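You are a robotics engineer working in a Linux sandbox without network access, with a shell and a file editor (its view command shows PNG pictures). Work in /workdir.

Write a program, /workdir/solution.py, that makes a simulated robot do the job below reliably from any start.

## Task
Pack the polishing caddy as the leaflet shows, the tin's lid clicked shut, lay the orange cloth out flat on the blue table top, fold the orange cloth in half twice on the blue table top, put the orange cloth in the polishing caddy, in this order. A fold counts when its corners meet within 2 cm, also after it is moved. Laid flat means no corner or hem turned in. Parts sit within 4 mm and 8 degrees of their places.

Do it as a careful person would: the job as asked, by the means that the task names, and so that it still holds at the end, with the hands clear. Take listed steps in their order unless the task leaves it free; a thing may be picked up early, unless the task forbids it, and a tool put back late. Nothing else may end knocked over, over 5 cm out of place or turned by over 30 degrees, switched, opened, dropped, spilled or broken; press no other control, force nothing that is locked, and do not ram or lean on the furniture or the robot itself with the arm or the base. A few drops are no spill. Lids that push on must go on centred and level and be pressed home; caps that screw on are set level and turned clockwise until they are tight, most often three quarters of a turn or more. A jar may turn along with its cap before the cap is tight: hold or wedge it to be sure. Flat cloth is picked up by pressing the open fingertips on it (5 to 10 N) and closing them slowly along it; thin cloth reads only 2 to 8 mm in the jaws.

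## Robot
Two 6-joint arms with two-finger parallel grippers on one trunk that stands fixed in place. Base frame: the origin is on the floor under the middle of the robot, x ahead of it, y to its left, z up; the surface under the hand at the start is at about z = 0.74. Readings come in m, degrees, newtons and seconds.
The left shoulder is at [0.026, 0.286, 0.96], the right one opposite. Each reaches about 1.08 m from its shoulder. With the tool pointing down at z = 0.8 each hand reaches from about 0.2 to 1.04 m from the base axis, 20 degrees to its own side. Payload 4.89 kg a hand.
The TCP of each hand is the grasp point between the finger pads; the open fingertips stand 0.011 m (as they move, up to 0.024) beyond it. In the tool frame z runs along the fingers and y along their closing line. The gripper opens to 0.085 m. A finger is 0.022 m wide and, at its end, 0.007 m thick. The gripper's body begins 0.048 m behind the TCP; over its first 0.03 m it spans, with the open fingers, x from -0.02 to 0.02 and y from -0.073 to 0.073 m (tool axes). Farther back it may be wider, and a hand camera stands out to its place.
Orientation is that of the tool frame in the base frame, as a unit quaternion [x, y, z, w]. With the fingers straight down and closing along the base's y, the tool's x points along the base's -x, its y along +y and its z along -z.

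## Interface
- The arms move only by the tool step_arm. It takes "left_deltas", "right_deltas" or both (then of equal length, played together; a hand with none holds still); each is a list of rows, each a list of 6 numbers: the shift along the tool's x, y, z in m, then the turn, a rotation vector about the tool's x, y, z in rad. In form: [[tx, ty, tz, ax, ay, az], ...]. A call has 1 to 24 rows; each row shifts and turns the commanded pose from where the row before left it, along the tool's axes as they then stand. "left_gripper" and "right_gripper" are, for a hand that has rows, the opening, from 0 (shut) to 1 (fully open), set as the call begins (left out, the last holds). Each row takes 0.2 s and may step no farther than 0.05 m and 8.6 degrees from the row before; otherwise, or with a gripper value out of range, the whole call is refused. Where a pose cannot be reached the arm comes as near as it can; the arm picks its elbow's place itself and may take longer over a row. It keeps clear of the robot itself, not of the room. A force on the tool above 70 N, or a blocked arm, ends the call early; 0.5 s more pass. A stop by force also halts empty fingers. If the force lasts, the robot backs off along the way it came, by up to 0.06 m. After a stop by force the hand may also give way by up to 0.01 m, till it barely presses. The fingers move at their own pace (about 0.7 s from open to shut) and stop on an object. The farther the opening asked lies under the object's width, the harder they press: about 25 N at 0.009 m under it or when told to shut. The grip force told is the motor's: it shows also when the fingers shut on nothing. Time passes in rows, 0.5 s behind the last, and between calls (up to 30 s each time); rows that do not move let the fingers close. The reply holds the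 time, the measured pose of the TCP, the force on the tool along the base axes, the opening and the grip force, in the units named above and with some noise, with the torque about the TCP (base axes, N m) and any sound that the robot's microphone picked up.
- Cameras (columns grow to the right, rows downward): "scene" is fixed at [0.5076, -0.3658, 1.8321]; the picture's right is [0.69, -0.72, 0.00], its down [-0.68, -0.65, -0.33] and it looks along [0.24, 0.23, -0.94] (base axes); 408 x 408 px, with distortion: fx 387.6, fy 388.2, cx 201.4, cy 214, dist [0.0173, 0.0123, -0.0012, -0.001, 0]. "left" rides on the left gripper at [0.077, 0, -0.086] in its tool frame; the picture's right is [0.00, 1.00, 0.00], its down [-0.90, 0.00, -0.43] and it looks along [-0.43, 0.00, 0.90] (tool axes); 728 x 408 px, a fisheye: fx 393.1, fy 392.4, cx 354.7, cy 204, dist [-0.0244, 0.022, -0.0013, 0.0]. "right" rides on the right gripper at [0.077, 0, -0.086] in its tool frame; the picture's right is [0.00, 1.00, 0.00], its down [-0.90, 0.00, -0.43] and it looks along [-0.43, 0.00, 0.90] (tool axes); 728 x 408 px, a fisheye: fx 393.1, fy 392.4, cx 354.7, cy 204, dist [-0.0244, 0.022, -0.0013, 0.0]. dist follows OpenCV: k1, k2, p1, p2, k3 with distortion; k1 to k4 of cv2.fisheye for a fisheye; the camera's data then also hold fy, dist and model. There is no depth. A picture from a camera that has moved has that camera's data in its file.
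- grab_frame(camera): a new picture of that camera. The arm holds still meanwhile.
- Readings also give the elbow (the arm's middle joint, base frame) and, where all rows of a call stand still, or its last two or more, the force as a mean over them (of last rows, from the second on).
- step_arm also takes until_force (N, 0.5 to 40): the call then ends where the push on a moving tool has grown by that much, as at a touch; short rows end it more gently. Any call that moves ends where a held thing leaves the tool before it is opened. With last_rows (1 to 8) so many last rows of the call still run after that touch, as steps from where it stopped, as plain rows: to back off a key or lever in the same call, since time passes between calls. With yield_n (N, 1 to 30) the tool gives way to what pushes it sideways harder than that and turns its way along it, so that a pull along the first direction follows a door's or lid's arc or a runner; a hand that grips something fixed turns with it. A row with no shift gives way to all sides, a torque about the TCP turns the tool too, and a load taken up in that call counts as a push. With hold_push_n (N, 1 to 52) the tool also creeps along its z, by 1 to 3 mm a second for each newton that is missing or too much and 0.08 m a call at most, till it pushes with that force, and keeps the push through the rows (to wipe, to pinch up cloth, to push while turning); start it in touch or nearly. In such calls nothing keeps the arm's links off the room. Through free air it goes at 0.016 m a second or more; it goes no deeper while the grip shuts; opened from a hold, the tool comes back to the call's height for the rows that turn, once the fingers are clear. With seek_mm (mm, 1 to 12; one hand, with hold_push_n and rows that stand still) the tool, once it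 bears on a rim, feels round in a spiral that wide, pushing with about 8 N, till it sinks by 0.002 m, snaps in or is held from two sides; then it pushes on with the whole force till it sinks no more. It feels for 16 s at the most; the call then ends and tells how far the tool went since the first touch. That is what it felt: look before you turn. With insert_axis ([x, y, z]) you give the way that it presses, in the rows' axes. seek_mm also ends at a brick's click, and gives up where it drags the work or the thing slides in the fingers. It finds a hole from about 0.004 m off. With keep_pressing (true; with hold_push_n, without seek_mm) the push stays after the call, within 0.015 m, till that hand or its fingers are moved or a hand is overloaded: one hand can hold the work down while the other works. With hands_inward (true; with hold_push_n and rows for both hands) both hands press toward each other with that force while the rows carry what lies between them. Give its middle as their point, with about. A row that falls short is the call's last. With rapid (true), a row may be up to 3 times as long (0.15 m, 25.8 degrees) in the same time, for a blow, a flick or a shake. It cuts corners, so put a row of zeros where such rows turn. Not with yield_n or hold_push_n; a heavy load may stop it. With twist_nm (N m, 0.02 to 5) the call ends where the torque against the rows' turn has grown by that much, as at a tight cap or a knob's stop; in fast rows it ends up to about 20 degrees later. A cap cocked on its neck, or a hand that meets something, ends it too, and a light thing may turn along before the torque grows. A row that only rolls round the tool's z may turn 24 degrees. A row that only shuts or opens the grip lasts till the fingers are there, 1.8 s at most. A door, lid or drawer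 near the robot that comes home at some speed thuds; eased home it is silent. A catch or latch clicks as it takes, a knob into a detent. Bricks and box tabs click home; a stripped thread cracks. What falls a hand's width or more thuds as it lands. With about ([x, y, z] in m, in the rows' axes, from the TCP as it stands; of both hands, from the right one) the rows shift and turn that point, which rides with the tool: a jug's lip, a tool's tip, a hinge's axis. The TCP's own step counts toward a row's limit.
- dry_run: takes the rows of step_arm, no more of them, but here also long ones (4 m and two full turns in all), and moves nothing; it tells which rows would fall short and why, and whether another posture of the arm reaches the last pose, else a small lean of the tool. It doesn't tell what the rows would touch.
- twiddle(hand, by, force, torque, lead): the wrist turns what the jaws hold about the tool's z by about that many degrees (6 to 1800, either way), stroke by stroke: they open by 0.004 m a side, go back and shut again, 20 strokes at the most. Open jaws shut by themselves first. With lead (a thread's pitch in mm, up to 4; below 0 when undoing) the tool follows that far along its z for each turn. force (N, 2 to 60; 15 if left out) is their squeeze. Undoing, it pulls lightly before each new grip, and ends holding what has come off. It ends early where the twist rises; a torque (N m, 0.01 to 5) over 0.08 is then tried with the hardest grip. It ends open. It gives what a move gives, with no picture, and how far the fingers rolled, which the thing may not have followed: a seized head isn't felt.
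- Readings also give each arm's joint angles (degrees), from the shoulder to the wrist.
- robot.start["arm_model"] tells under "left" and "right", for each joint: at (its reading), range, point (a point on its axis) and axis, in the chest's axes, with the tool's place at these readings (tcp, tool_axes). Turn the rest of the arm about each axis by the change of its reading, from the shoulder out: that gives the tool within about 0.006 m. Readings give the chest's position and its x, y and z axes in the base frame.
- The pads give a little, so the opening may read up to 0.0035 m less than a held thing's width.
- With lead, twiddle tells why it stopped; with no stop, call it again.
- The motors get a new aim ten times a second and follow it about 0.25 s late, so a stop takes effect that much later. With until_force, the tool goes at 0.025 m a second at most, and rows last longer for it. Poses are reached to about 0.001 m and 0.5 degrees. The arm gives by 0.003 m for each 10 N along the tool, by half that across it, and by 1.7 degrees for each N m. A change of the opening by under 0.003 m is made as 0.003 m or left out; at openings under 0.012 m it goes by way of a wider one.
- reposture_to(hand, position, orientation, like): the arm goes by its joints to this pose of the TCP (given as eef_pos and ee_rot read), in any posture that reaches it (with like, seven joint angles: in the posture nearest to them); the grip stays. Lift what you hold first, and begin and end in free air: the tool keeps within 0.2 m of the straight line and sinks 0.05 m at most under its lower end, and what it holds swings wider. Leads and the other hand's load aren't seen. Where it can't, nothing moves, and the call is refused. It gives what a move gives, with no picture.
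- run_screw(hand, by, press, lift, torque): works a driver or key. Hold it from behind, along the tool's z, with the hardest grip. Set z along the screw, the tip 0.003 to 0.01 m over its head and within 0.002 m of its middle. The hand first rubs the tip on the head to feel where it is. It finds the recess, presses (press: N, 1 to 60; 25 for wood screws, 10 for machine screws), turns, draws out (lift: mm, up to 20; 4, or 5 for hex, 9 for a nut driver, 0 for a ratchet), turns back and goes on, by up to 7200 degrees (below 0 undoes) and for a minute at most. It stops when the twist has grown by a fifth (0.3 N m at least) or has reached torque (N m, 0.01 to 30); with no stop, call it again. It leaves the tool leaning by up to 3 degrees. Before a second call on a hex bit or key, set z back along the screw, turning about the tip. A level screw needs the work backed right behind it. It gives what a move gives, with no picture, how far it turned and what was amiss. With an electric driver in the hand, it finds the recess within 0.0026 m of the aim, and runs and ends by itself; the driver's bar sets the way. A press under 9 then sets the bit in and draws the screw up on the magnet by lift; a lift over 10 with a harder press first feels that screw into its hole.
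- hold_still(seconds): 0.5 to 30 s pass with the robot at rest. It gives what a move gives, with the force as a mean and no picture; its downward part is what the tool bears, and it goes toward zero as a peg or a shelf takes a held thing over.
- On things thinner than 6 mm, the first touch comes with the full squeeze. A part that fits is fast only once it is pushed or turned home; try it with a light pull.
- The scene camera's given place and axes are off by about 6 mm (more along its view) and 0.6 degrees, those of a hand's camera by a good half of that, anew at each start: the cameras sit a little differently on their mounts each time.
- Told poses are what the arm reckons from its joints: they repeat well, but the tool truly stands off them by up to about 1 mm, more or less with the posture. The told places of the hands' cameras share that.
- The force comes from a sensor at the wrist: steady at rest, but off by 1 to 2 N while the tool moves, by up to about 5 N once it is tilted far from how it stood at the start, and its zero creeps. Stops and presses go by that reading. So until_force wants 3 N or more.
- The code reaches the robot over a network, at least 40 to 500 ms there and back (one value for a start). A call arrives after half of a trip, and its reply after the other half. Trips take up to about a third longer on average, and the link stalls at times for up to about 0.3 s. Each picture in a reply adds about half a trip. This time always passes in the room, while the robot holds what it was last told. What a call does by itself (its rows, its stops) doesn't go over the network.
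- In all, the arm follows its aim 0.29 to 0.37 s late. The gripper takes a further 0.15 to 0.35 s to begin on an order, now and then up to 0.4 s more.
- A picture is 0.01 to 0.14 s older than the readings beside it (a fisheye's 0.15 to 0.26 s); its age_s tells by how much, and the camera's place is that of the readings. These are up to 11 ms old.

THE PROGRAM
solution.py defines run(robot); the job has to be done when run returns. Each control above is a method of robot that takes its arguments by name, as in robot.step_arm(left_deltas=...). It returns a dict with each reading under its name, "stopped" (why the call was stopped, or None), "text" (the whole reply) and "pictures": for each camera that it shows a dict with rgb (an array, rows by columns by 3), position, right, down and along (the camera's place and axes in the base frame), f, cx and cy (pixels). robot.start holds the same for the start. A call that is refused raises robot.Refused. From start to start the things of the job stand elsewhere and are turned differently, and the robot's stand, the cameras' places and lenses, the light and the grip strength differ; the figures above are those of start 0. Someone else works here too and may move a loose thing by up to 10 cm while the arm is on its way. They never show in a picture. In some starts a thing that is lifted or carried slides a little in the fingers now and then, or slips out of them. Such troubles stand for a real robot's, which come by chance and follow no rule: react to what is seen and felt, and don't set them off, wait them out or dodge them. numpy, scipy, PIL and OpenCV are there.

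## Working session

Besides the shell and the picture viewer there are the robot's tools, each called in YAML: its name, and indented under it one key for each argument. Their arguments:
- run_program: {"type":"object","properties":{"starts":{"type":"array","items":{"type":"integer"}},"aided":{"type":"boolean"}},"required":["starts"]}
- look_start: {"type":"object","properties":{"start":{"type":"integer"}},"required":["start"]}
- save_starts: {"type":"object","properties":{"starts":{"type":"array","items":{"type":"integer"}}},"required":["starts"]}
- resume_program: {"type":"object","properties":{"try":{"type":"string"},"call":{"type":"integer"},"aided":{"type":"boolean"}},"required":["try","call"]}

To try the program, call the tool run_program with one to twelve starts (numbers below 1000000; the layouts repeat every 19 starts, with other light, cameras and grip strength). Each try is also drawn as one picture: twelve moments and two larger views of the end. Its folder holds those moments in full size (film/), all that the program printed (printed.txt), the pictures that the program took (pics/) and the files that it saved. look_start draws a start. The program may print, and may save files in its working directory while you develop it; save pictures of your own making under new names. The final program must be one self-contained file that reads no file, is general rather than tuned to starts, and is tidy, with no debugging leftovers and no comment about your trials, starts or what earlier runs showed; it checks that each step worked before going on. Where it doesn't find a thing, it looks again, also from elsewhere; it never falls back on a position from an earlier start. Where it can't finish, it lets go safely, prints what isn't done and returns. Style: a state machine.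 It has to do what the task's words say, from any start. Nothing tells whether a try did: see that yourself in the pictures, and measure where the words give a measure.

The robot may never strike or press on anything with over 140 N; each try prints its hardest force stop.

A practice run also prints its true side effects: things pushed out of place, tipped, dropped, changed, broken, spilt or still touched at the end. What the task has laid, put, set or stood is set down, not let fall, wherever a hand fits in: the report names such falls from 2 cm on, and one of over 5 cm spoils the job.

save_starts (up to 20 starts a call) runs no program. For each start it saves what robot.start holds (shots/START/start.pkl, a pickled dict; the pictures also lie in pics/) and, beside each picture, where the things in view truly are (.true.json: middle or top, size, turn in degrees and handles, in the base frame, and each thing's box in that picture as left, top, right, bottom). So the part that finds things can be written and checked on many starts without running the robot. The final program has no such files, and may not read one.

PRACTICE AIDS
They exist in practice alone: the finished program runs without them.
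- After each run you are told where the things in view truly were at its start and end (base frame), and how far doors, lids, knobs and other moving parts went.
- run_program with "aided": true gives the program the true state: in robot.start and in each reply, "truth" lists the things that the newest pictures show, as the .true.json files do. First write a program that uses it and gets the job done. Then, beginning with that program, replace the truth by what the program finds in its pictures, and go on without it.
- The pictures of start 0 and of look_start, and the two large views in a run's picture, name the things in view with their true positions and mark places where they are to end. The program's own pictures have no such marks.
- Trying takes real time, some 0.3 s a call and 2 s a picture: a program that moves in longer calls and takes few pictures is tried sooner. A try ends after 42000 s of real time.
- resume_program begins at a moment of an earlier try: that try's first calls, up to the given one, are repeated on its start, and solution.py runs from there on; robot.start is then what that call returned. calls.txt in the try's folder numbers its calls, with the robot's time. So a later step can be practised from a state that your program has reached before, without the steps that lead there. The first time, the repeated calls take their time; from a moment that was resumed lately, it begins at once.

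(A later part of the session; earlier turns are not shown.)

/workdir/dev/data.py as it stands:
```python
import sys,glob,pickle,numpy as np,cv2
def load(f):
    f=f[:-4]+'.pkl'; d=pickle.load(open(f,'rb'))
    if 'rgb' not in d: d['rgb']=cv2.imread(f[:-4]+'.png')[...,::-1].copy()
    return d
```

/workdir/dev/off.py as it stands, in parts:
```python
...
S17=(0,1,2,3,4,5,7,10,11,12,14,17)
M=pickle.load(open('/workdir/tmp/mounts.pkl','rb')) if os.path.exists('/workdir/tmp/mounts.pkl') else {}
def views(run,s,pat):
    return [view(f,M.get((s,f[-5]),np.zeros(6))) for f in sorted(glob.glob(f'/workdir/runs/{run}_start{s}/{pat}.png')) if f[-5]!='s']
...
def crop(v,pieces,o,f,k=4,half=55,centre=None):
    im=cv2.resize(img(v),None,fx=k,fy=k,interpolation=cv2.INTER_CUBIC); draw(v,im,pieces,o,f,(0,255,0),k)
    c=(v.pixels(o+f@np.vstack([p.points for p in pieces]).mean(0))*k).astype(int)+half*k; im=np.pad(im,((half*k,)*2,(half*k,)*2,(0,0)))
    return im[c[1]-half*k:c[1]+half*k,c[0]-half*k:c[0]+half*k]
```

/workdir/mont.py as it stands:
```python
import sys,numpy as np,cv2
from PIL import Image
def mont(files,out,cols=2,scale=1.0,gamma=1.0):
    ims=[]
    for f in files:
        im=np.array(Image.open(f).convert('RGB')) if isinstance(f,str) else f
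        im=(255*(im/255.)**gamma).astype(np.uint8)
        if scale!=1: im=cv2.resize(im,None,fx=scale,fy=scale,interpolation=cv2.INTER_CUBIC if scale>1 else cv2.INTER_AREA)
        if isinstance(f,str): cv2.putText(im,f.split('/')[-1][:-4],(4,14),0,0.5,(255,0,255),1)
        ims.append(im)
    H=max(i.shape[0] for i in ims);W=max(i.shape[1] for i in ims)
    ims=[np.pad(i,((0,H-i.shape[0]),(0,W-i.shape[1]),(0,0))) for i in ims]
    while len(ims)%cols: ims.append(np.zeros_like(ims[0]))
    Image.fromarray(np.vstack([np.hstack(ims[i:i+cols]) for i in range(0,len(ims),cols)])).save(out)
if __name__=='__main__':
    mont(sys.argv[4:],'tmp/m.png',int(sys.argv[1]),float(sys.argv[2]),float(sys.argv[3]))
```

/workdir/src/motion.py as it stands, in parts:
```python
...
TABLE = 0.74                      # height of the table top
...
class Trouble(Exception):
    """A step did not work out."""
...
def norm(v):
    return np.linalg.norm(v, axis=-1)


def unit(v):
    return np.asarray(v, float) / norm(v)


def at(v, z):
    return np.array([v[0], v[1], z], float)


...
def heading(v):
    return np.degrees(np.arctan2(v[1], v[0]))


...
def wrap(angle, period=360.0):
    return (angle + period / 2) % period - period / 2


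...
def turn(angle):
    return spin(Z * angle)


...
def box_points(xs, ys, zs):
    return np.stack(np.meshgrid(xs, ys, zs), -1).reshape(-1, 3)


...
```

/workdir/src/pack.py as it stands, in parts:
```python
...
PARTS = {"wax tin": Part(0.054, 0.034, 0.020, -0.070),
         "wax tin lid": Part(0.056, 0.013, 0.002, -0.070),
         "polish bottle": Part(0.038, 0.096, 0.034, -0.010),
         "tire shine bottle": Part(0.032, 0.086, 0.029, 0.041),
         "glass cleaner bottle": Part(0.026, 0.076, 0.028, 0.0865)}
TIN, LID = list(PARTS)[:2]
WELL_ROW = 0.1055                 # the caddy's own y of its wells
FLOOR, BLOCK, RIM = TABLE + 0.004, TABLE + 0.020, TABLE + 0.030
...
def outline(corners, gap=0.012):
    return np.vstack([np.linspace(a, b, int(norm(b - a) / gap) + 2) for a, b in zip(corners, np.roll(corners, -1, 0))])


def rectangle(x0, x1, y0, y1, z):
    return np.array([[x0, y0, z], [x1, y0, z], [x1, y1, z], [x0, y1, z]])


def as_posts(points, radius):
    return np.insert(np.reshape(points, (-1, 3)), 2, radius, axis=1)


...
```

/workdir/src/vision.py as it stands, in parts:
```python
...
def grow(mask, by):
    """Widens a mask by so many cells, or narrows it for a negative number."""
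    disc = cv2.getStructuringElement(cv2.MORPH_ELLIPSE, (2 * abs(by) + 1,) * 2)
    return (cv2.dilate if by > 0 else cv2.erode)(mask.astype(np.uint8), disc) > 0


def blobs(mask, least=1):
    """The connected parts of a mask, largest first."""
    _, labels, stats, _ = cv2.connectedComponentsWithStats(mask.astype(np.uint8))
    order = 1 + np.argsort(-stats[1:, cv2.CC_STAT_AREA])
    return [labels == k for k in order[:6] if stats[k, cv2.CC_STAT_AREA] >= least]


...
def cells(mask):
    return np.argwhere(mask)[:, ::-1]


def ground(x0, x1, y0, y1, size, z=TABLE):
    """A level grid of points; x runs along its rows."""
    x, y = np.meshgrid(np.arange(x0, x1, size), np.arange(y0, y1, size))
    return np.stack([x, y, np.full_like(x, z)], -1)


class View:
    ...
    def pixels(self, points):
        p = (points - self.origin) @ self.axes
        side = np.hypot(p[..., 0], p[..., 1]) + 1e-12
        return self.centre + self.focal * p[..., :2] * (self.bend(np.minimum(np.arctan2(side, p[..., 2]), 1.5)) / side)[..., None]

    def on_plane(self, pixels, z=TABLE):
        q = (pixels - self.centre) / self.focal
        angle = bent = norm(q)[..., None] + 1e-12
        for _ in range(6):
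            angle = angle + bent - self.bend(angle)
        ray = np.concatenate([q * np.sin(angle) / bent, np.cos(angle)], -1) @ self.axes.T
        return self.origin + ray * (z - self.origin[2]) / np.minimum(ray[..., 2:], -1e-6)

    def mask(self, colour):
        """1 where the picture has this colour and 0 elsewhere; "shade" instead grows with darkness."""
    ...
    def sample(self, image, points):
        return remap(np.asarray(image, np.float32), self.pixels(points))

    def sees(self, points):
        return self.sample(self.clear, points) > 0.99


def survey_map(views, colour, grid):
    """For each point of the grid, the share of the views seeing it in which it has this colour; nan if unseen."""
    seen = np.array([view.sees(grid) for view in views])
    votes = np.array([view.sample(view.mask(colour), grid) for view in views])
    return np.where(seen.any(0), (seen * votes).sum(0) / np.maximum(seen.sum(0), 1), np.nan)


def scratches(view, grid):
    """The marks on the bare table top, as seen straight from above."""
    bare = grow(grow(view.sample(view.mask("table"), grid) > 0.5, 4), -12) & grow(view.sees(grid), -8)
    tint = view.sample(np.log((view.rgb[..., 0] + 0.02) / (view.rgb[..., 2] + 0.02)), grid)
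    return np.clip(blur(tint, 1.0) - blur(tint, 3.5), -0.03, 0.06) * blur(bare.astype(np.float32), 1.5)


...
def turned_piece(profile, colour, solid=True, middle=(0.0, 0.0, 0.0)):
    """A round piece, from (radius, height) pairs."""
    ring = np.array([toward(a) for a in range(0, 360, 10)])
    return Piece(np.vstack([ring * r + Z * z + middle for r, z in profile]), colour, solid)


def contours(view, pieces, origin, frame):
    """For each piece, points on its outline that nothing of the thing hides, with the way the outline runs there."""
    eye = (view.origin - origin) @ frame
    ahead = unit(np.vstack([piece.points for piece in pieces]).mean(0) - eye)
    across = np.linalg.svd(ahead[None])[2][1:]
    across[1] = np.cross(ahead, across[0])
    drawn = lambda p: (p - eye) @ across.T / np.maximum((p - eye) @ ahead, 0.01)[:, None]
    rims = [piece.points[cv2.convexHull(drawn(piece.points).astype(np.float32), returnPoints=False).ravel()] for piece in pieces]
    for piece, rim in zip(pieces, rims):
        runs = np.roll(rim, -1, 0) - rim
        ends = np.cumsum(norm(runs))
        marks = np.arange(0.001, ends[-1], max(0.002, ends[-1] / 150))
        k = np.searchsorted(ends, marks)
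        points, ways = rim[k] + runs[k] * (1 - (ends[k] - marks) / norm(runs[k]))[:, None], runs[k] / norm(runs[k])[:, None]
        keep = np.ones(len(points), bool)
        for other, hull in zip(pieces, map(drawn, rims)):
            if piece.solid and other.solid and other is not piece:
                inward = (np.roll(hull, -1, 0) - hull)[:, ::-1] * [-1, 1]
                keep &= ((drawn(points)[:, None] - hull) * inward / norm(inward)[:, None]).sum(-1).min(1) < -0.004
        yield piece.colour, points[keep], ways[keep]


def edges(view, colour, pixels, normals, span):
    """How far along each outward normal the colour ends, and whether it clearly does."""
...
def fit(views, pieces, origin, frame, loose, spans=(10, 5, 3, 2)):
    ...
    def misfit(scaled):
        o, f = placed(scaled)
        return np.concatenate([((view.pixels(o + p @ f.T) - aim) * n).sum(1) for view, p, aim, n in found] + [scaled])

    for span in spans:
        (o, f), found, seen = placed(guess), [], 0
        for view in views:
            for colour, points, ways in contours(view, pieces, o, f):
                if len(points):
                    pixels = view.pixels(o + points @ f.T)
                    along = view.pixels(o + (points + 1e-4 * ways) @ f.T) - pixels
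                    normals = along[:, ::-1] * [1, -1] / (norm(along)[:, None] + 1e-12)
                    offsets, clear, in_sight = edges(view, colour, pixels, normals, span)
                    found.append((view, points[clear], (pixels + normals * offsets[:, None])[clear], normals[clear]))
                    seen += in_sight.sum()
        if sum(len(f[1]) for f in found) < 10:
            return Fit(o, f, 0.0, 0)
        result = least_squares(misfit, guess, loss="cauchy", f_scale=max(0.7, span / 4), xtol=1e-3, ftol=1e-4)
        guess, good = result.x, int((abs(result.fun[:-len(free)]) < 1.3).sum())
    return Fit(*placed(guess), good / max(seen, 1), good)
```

View /workdir/tmp/m.png

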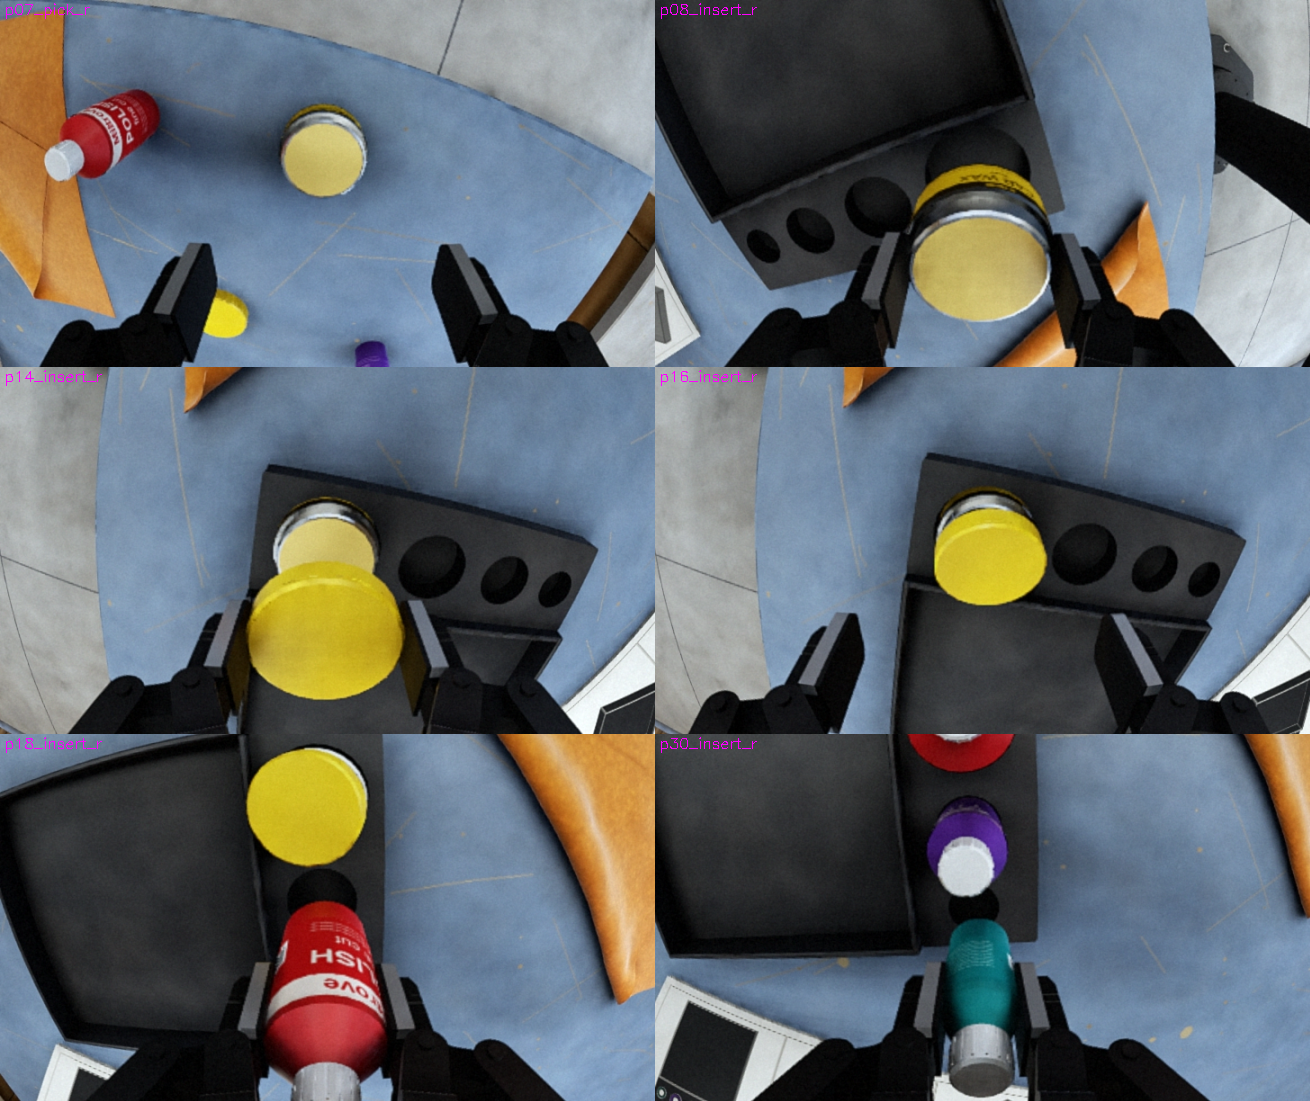

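```bash
cd /workdir && cat > src/finders.py <<'EOF'


# ---------------------------------------------------------------- finding things

def bottle(colour, radius, shoulder, neck_radius, neck, top):
    return [turned_piece([(radius, 0.0), (radius, shoulder), (neck_radius, neck)], colour),
            turned_piece([(0.009, neck), (0.009, top)], "white")]


SHAPES = dict(zip(PARTS, ([turned_piece([(0.027, 0.0)], "yellow"), turned_piece([(0.0235, 0.0313)], "yellow")],
                          [turned_piece([(0.028, 0.0), (0.028, 0.010), (0.0265, 0.013)], "yellow")],
                          bottle("red", 0.0192, 0.068, 0.009, 0.080, 0.094),
                          bottle("purple", 0.016, 0.059, 0.0085, 0.071, 0.0845),
                          bottle("teal", 0.013, 0.048, 0.007, 0.0595, 0.074))))
NOTHING = Fit(np.zeros(3), np.eye(3), 0.0, 0)


def merit(found):
    return found.share * min(found.count, 60)


def find_edge(views):
    """The x of the table's front edge, from views that look down on it from above the table."""
    grid, votes = ground(0.2, 0.7, -0.5, 0.5, 0.002), []
    for view in views:
        top, bare = (view.sample(view.mask("table"), grid) > 0.5), view.sees(grid)
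        off = bare & ~grow(top, 1)
        rise = (np.roll(top, -3, 1) & np.roll(off, 3, 1)).sum(0) * (grid[0, :, 0] < view.origin[0] - 0.02)
        votes.append(rise)
    votes = np.sum(votes, 0)
    if votes.max() < 100:
        raise Trouble("the table's edge is not in sight")
    near = votes > votes.max() / 2
    near &= abs(grid[0, :, 0] - grid[0, votes.argmax(), 0]) < 0.012
    return np.average(grid[0, near, 0], weights=votes[near]) + 0.001


def find_leaflet(views, edge):
    """Posts that stand for the leaflet, which leans back from its lower edge."""
    grid = ground(edge + 0.2, edge + 0.74, -0.58, 0.45, 0.005)
    paper = survey_map(views, "white", grid) > 0.6
    found = blobs(grow(grow(grow(paper, -1), 3), -2), 200)
    if not found:
        return np.zeros((0, 4))
    hull = cv2.approxPolyDP(cv2.convexHull(cells(found[0]).astype(np.float32)), 2.0, True)[:, 0]
    corners = grid[0, 0] + np.pad(hull, ((0, 0), (0, 1))) * 0.005
    a, b = max(zip(corners, np.roll(corners, -1, 0)), key=lambda side: side[0][1] - side[1][1])
    half = max(0.42 - norm(a - b) / 2, 0.21)
    sheet = [outline(rectangle(near, 0.19 - near, -half, half, z), 0.03) for near, z in ((0.0, 0.06), (0.03, 0.15), (0.06, 0.265))]
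    return as_posts(np.vstack(sheet) @ turn(heading(a - b) - 90).T + (a + b) / 2, 0.01)


def caddy_shape(packed):
    rings = [turned_piece([(part.width / 2 + 0.001, BLOCK - TABLE)], "shade", False, (part.well, WELL_ROW, 0.0))
             for name, part in PARTS.items() if name != LID and name not in packed]
    return [Piece(box_points([-0.11, 0.11], ys, [0.0, top - TABLE]), "shade", True)
            for ys, top in (([-0.1405, 0.0705], RIM), ([0.0705, 0.1405], BLOCK))] + rings


def fit_caddy(views, guess, packed, loose=0.004, spans=(8, 4, 2, 2)):
    return fit(views, caddy_shape(packed), at(guess, TABLE), turn(guess[2]), [loose, loose, 0, 0, 0, loose * 400], spans)


def caddy_pose(found):
    return at(found.origin, heading(found.frame[:, 0]))


def search_caddy(views, edge):
    """A rough place of the caddy: the dark oblong on the table. Which end is which is left open."""
    size, reach = 0.006, 36
    grid = ground(edge - 0.1, edge + 0.75, -0.9, 0.35, size, TABLE + 0.015)
    dark = np.nan_to_num(survey_map(views, "black", grid) - survey_map(views, "table", grid)) * (grid[..., 0] > edge)
    around, best = ground(-reach * size, reach * size + 1e-6, -reach * size, reach * size + 1e-6, size), (0, None)
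    for yaw in range(0, 180, 4):
        outside = (abs(around @ turn(yaw))[..., :2] - [0.11, 0.14]).max(-1)
        score = cv2.filter2D(dark, -1, np.where(outside < 0, 1.0, -1.0 * (outside < 0.025)), borderType=cv2.BORDER_CONSTANT)
        if score.max() > best[0]:
            best = score.max(), at(grid.reshape(-1, 3)[score.argmax()], yaw)
    return best[1]


def find_caddy(views, edge, packed, near_yaw=None):
    guess = search_caddy(views, edge)
    if guess is None:
        return NOTHING
    yaws = [guess[2], guess[2] - 180] if near_yaw is None else [near_yaw + wrap(guess[2] - near_yaw, 180)]
    return max((fit_caddy(views, at(guess, yaw), packed, 0.008, (16, 8, 4, 2, 2)) for yaw in yaws), key=merit_of_caddy)


def merit_of_caddy(found):
    return found.count


def top_saturation(views, name, found):
    spots = found.origin + (ground(-0.012, 0.013, -0.012, 0.013, 0.006, PARTS[name].height)) @ found.frame.T
    values = np.concatenate([view.sample(view.hsv[..., 1], spots)[view.sees(spots)] for view in views])
    return np.median(values) if len(values) else 0.0


def sightings(views, name, edge):
    """Patches of the part's colour and about its size, as points on the level of its middle."""
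    part, found = PARTS[name], []
    for view in views:
        patches = grow(grow(view.mask(SHAPES[name][0].colour) * view.clear > 0, -1), 1)
        for blob in blobs(grow(grow(patches, 4), -4), 120):
            points = view.on_plane(cells(blob)[::3], TABLE + min(part.height * 0.9, 0.035))
            middle = points.mean(0)
            area = blob.sum() * (norm(middle - view.origin) / view.focal[0]) ** 2
            if 0.3 < area / part.width ** 2 < 4 and edge < middle[0] < edge + 0.78 and abs(middle[1]) < 0.8:
                found.append((view, points))
    return sorted(found, key=lambda seen: norm((seen[1].mean(0) - seen[0].origin)[:2]))


def find_part(views, name, edge):
    """Looks for a loose part: standing, or else, for a bottle, lying on its side."""
    part, shape, best, tried = PARTS[name], SHAPES[name], NOTHING, []
    for view, points in sightings(views, name, edge):
        middle = points.mean(0)
        if any(norm(middle - other) < 0.012 for other in tried) or best.share > 0.7:
            continue
        tried.append(middle)
        guesses = [(at(middle, TABLE), np.eye(3), [0.01, 0.01, 0, 0, 0, 0])]
        if name not in (TIN, LID):
            points = view.on_plane(view.pixels(points), TABLE + part.width / 2)
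            long = unit(np.linalg.svd(points - points.mean(0), full_matrices=False)[2][0])
            guesses += [(points.mean(0) - way * part.height * 0.42, np.column_stack([Z, np.cross(way, Z), way]), [0.003, 0.01, 0.01, 15, 3, 0])
                        for way in (long, -long)]
        for origin, frame, loose in guesses:
            if best.share <= 0.7:
                found = fit([view], shape, origin, frame, loose, (16, 8, 4))
                found = fit(views, shape, found.origin, found.frame, np.multiply(loose, 0.5), (5, 3, 2))
                if name in (TIN, LID) and (top_saturation(views, name, found) > 0.66) != (name == LID):
                    break
                best = max(best, found, key=merit)
    return best
EOF
cat > tmp/v4.py <<'EOF'
exec(open('/workdir/dev/off.py').read())
for s in S17:
    V=views('017',s,'p0*_survey_[lr]'); T=V[-1].all; t=time.time()
    e=find_edge(V); t1=time.time()
    L=find_leaflet(V,e); t2=time.time()
    c=find_caddy(V[1::2],e,()); t3=time.time(); K=T['polishing caddy']; cp=caddy_pose(c)
    out=[]
    for n in PARTS:
        f=find_part(V[0::2],n,e); out.append(f"{((f.origin-T[n]['centre'])[:2]*1000).round(0)} {f.share:.2f}")
    lf=T.get('caddy leaflet')
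    print(s,'edge',round((e-T['blue table top_top']['top'][0]+.4)*1000,1),'leaf',(L[:,:2].mean(0)-lf['centre'][:2]) if len(L) and lf else (len(L),lf),'caddy',(cp[:2]-K['centre'][:2])*1000,round(wrap(cp[2]-K['yaw']),1),round(c.share,2),c.count,'|',*out,'t',np.diff([t,t1,t2,t3,time.time()]))
EOF
python3 tmp/v4.py
```

```text
0 edge 1.0 leaf (168, None) caddy [ 1.14 -0.5 ] -0.4 0.96 1204 | [ 1. -1.] 0.78 [ 2. -1.] 1.00 [ 1. -1.] 0.87 [ 1. -1.] 0.95 [ 0. -1.] 0.91 t [0.13 0.04 0.32 0.24]
1 edge -0.1 leaf [ 0.01 -0.01] caddy [ 0.33 -2.15] -0.0 0.98 1195 | [ 0. -1.] 0.49 [ 0. -1.] 0.96 [-1. -0.] 0.93 [-0. -0.] 0.94 [ 0. -0.] 0.96 t [0.1  0.03 0.33 0.33]
2 edge 1.1 leaf [ 0.01 -0.06] caddy [ 0.29 -0.48] -0.4 0.94 1233 | [-2. -0.] 0.46 [-1. -0.] 0.94 [0. 1.] 0.92 [ 0. -0.] 0.96 [-0.  1.] 0.93 t [0.1  0.03 0.33 0.32]
3 edge 1.2 leaf [ 0.01 -0.  ] caddy [ 0.59 -0.37] -0.0 0.94 1182 | [0. 1.] 0.58 [1. 0.] 0.97 [1. 0.] 0.91 [ 0. -0.] 0.96 [-0.  1.] 0.92 t [0.09 0.03 0.32 0.33]
4 edge 2.6 leaf [ 0.02 -0.09] caddy [ 0.45 -0.6 ] -0.1 0.96 1240 | [-0.  0.] 0.39 [-0.  0.] 0.98 [-0.  1.] 0.84 [-0. -1.] 0.94 [-0. -1.] 0.85 t [0.09 0.04 0.33 0.34]
5 edge 2.5 leaf [-0.    0.05] caddy [-0.38 -0.21] -0.3 0.96 832 | [ 1. -1.] 0.85 [ 0. -1.] 0.97 [ 0. -2.] 0.91 [ 1. -1.] 0.94 [ 1. -0.] 0.87 t [0.1  0.03 0.34 0.24]
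7 edge -0.5 leaf (138, None) caddy [1.16 0.31] 0.3 0.99 1215 | [1. 0.] 0.80 [1. 0.] 0.97 [0. 0.] 0.88 [-0.  0.] 0.91 [1. 0.] 0.96 t [0.09 0.03 0.33 0.25]
10 edge 0.8 leaf (144, None) caddy [2.03 1.37] -0.3 0.95 805 | [2. 0.] 0.89 [-584. -250.] 0.00 [2. 1.] 0.87 [1. 1.] 0.91 [1. 1.] 0.97 t [0.09 0.03 0.3  0.25]
11 edge 0.8 leaf (0, None) caddy [-0.44  0.96] 0.4 0.93 1164 | [ 2. -0.] 0.82 [0. 0.] 1.00 [ 2. -0.] 0.91 [1. 1.] 0.96 [1. 1.] 0.93 t [0.09 0.03 0.35 0.24]
12 edge 1.1 leaf [ 0.01 -0.  ] caddy [-0.88 -0.22] -0.1 0.91 1079 | [ 0. -0.] 0.68 [-528. -316.] 0.00 [0. 0.] 0.87 [-0.  0.] 0.86 [0. 0.] 0.84 t [0.09 0.03 0.29 0.33]
14 edge 0.2 leaf (132, None) caddy [-2.76 -0.9 ] 0.1 0.51 599 | [2. 0.] 0.63 [-0.  0.] 0.99 [0. 1.] 0.85 [0. 0.] 0.95 [0. 0.] 0.95 t [0.09 0.03 0.33 0.26]
17 edge 1.2 leaf (132, None) caddy [0.25 2.05] 0.2 0.93 838 | [403.  80.] 0.51 [ 1. -1.] 1.00 [1. 0.] 0.86 [ 1. -0.] 0.90 [ 1. -0.] 0.91 t [0.09 0.03 0.3  0.34]
```

```bash
cd /workdir && python3 mont.py 3 0.6 1 runs/017_start10/p0[024]_survey_l.png runs/017_start12/p0[024]_survey_l.png runs/017_start17/p0[024]_survey_l.png runs/017_start14/p0[135]_survey_r.png runs/017_start4/p0[135]_survey_r.png
```

```text
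(no output)
```

View /workdir/tmp/m.png

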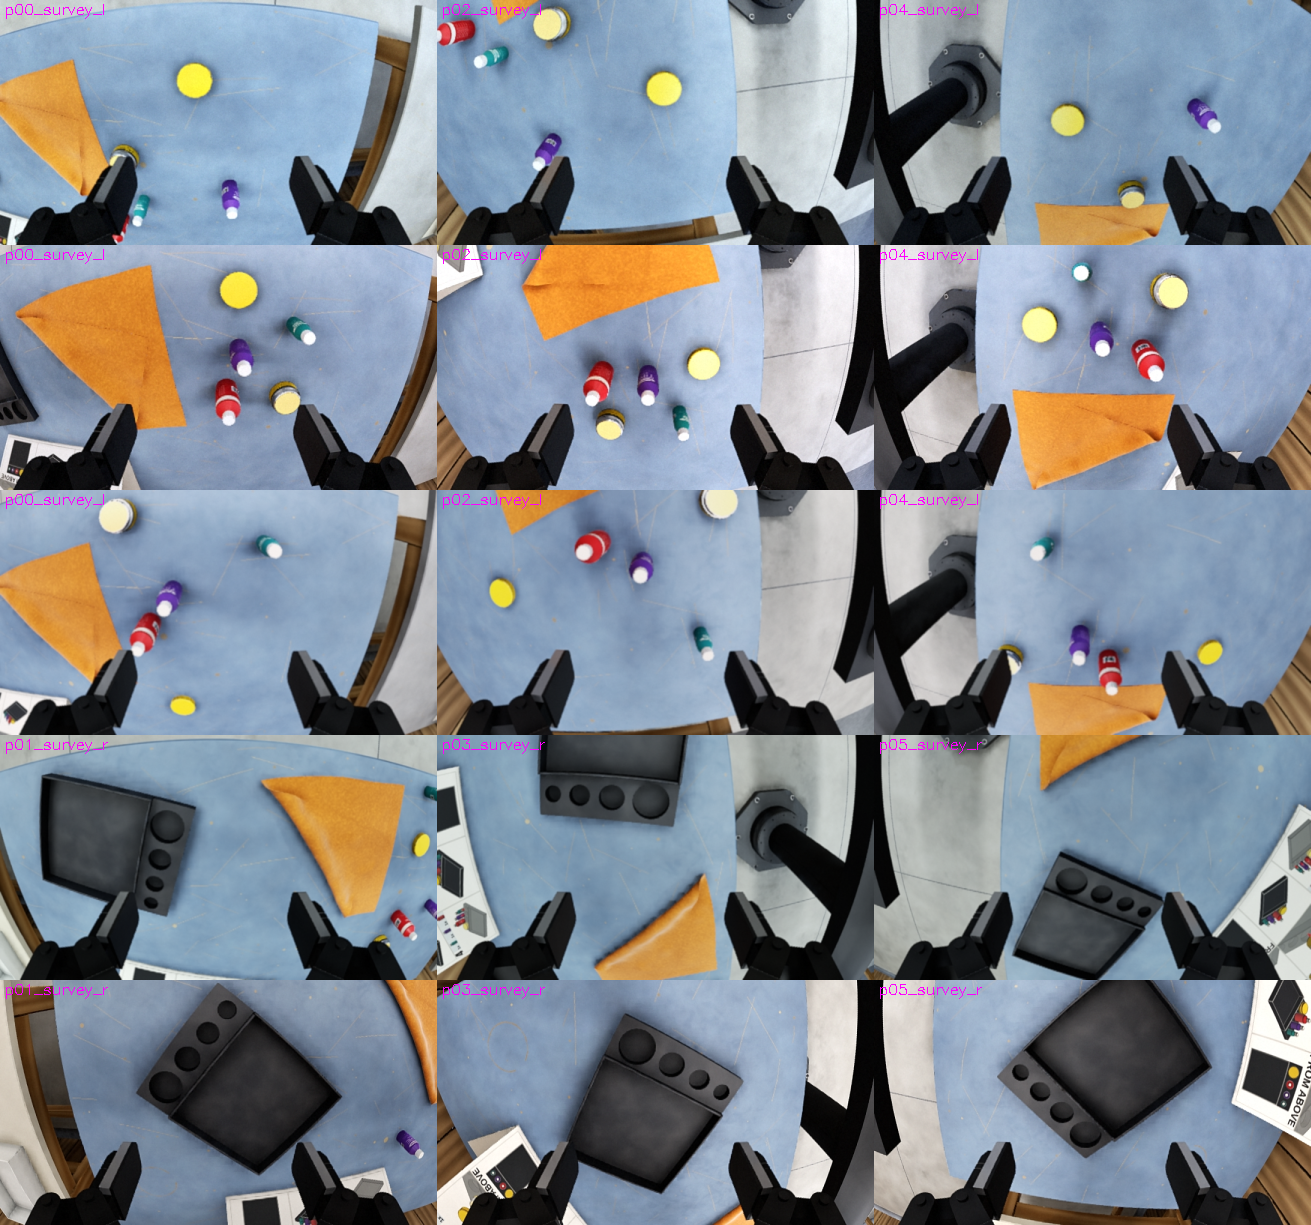

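```bash
cd /workdir && python3 - <<'EOF'
s=open('src/finders.py').read()
s=s.replace('''SHAPES = dict(zip(PARTS, ([turned_piece([(0.027, 0.0)], "yellow"), turned_piece([(0.0235, 0.0313)], "yellow")],''',
'''SHAPES = dict(zip(PARTS, ([turned_piece([(0.027, 0.001), (0.027, 0.016)], "yellow"), turned_piece([(0.0275, 0.016), (0.0275, 0.033)], None),
                           turned_piece([(0.0235, 0.0313)], "yellow", False)],''')
a=s.index('def top_saturation'); b=s.index('def sightings')
s=s[:a]+s[b:]
s=s.replace('''                if name in (TIN, LID) and (top_saturation(views, name, found) > 0.66) != (name == LID):
                    break
''','')
open('src/finders.py','w').write(s)
s=open('src/vision.py').read()
s=s.replace("        yield piece.colour, points[keep], ways[keep]","        if piece.colour and keep.any():\n            yield piece.colour, points[keep], ways[keep]")
s=s.replace('''                if len(points):
                    pixels = view.pixels(o + points @ f.T)
                    along = view.pixels(o + (points + 1e-4 * ways) @ f.T) - pixels
                    normals = along[:, ::-1] * [1, -1] / (norm(along)[:, None] + 1e-12)
                    offsets, clear, in_sight = edges(view, colour, pixels, normals, span)
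                    found.append((view, points[clear], (pixels + normals * offsets[:, None])[clear], normals[clear]))
                    seen += in_sight.sum()
''','''                pixels = view.pixels(o + points @ f.T)
                along = view.pixels(o + (points + 1e-4 * ways) @ f.T) - pixels
                normals = along[:, ::-1] * [1, -1] / (norm(along)[:, None] + 1e-12)
                offsets, clear, in_sight = edges(view, colour, pixels, normals, span)
                found.append((view, points[clear], (pixels + normals * offsets[:, None])[clear], normals[clear]))
                seen += in_sight.sum()
''')
open('src/vision.py','w').write(s)
EOF
cat > tmp/v5.py <<'EOF'
exec(open('/workdir/dev/off.py').read())
I=[]
for s in (1,4,10,17,12,3):
    V=views('017',s,'p0*_survey_l')[:2]+views('017',s,'p07*')+views('017',s,'p08*')
    for v in V:
        if TIN not in v.T: I.append(np.zeros((10,10,3),np.uint8)); continue
        o=np.array(v.T[TIN]['centre'])-Z*.017
        h=55 if norm(o-v.origin)>.2 else 110
        I.append(crop(v,SHAPES[TIN],o,np.eye(3),220//h,h)[::,::])
mont([cv2.resize(i,(300,300),interpolation=cv2.INTER_AREA) for i in I],'tmp/m.png',6)
V=views('017',14,'p0*_survey_r'); K=V[-1].all['polishing caddy']
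for v in V: 
    f=fit_caddy([v],np.array([*K['centre'][:2],K['yaw']]),()); print(caddy_pose(f)-[*K['centre'][:2],K['yaw']],(f.origin-K['centre'])*1000,f.share)
print(M[14,'r']*[1000,1000,1000,1,1,1])
EOF
python3 tmp/v5.py
```

```text
[-0.   -0.    0.52] [ -2.84  -0.73 -15.  ] 0.7453271028037384
[-0.   -0.    0.37] [ -0.89  -2.69 -15.  ] 0.8370786516853933
[-0.    0.    0.29] [ -2.58   2.89 -15.  ] 0.8089330024813896Traceback (most recent call last):
  File "/workdir/tmp/v5.py", line 14, in <module>
    print(M[14,'r']*[1000,1000,1000,1,1,1])
          ~^^^^^^^^
KeyError: (14, 'r')
```

View /workdir/tmp/m.png

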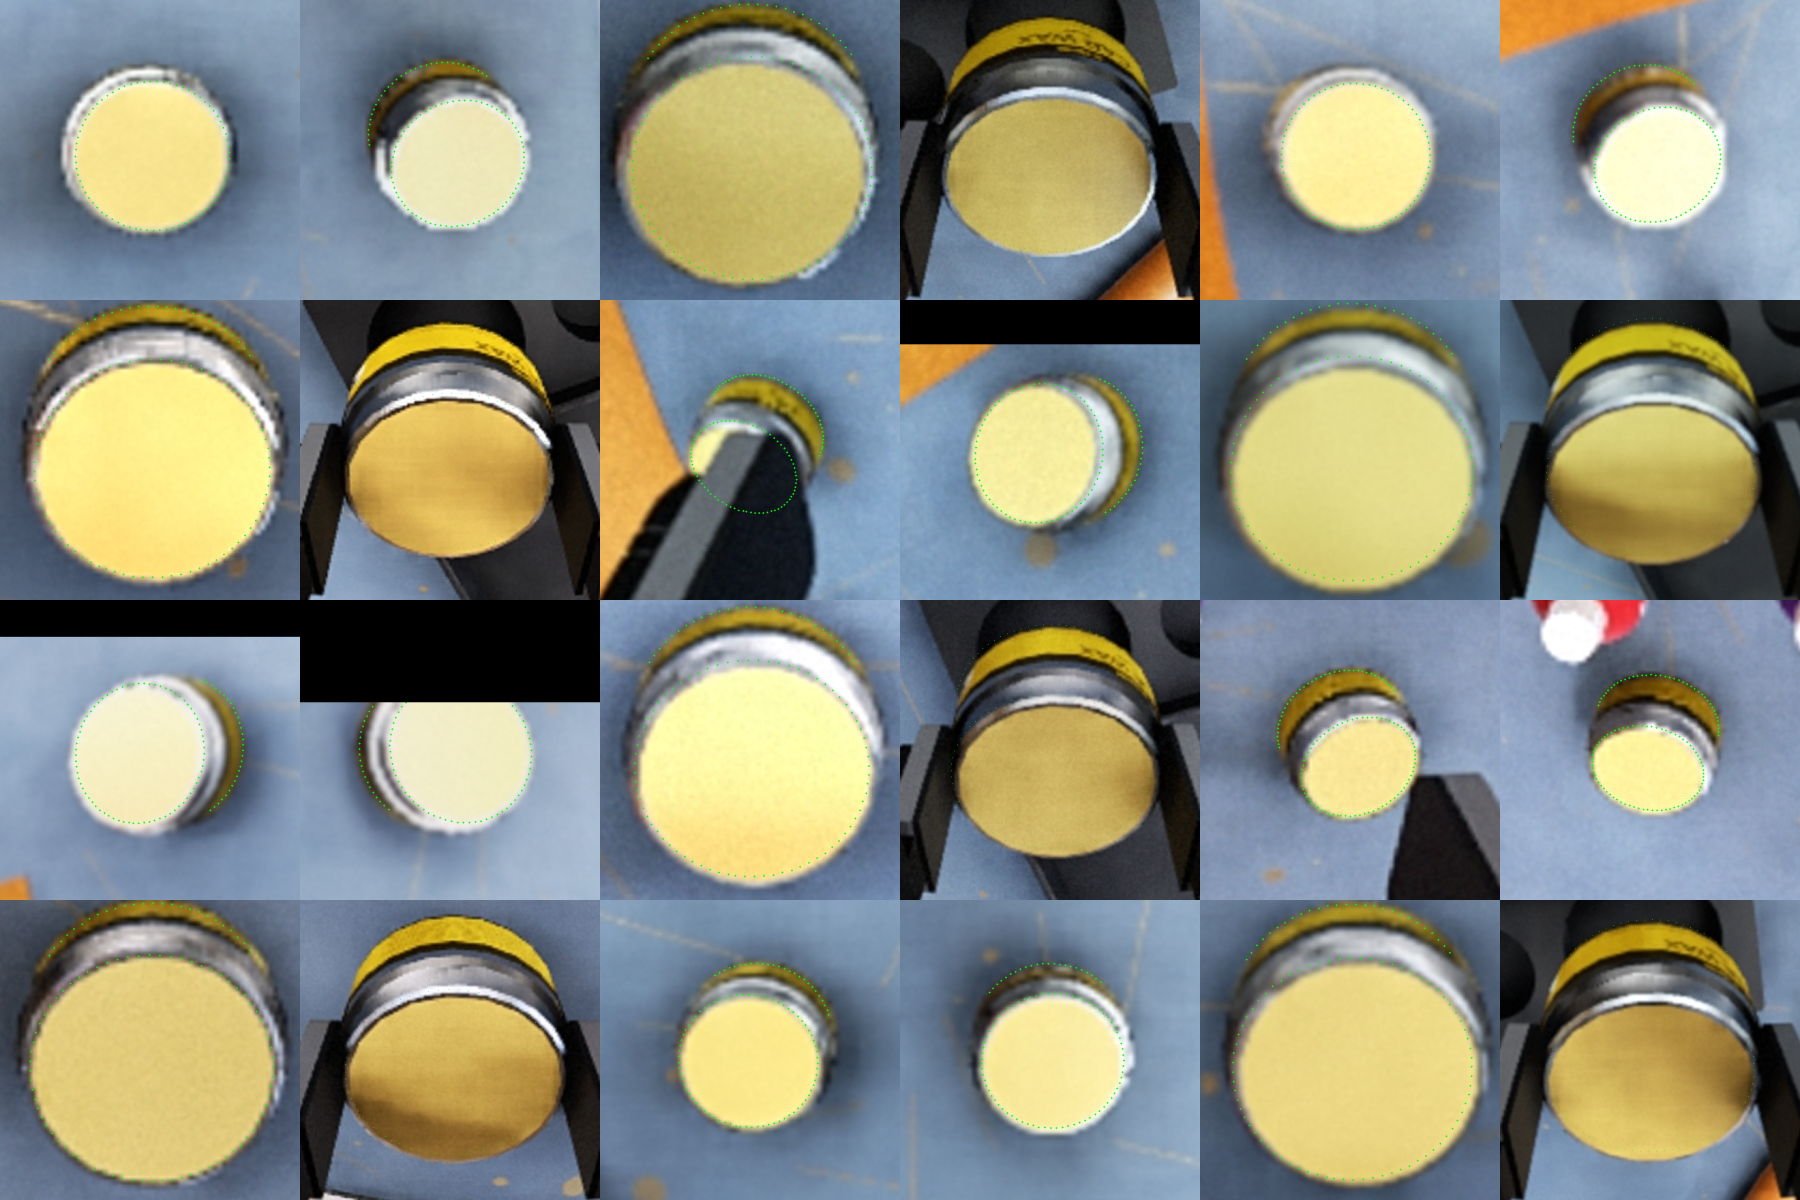

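```bash
cd /workdir && cat tmp/v2.py; python3 - <<'EOF'
exec(open('/workdir/dev/off.py').read())
for k in M: print(k,M[k]*[1000,1000,1000,1,1,1])
V=views('017',14,'p0*_survey_r')+views('017',1,'p0*_survey_r')
grid=ground(0.3,0.9,-0.7,0.0,0.001)
mont([np.repeat((np.clip(scratches(v,grid)*3000+90,0,255)).astype(np.uint8)[...,None],3,2) for v in V],'tmp/m.png',3,0.7)
EOF
```

```text
exec(open('/workdir/dev/off.py').read())
ims=[]
def shape(n):
    r,H=PARTS[n].width/2,PARTS[n].height
    if n==TIN: return [turned_piece([(r,0),(r,H)],'yellow')]
    if n==LID: return [turned_piece([(r,0),(r,H)],'yellow')]
    return [turned_piece([(r,0),(r,H*.66),(r*.55,H*.8)],'red'),turned_piece([(r*.55,H*.8),(r*.55,H)],'white')]
for n in PARTS:
    C=[]
    for s in(3,5,4):
        for v in views('017',s,'p*_pick_r'):
            if n in v.T:
                c=np.array(v.T[n]['centre']); d=c-v.origin; p=v.pixels(c)
                if v.sees(c[None,None])[0,0] and abs(c[2]-TABLE-PARTS[n].height/2)<.002 and 50<p[0]<680 and p[1]>50: C.append((-norm(d[:2])/norm(d)+norm(d),v,c))
    C.sort(key=lambda c:c[0])
    for _,v,c in C[:2]: ims.append(crop(v,shape(n),at(c,TABLE),np.eye(3),3,65))
mont(ims[::2]+ims[1::2],'tmp/m.png',5)
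im=[]; 
(0, 'l') [-2.03  1.03 -1.49 -0.6  -0.1  -0.03]
(0, 'r') [-1.78 -0.7   1.53  0.07  0.13  0.08]
(1, 'l') [-0.04 -2.67  5.18 -0.02  0.19  0.4 ]
(1, 'r') [-2.19 -2.42  1.4  -0.01 -0.02 -0.31]
(2, 'l') [-2.03 -2.15  2.57 -0.3   0.06 -0.29]
(2, 'r') [ 0.06 -1.    9.77  0.12  0.15 -0.22]
(3, 'l') [-0.15 -2.01 -5.63 -0.1   0.04 -0.06]
(3, 'r') [-3.57 -3.08  1.67 -0.43  0.1  -0.24]
(4, 'l') [-0.18 -1.83 -0.39 -0.3   0.32 -0.21]
(4, 'r') [-2.22 -1.35 -2.81 -0.   -0.06 -0.15]
(5, 'l') [ 2.82  2.57  5.75  0.15 -0.02  0.41]
(5, 'r') [-1.76 -2.28 -8.04 -0.14  0.03  0.05]
(7, 'l') [-1.67  1.35  0.6  -0.2  -0.08  0.2 ]
(7, 'r') [ 1.28  0.72  2.18 -0.38  0.11  0.03]
(10, 'l') [ 0.68  1.05 -1.24 -0.36 -0.01  0.02]
(10, 'r') [-0.73 -0.68  2.55 -0.05  0.1   0.11]
(11, 'l') [ 1.05  3.11 -3.46  0.18  0.05 -0.18]
(11, 'r') [ 2.06  0.71  7.22 -0.27 -0.02 -0.17]
(12, 'l') [-0.28  0.18  2.42 -0.37 -0.14 -0.16]
(12, 'r') [-0.13 -3.24  6.11  0.29 -0.09  0.22]
(14, 'l') [ 2.87  2.11 -1.71 -0.16  0.05 -0.15]
(17, 'l') [ 0.36 -0.05 -2.46  0.08  0.18 -0.38]
(17, 'r') [ 0.49 -2.64 -4.05 -0.47  0.08  0.09]
```

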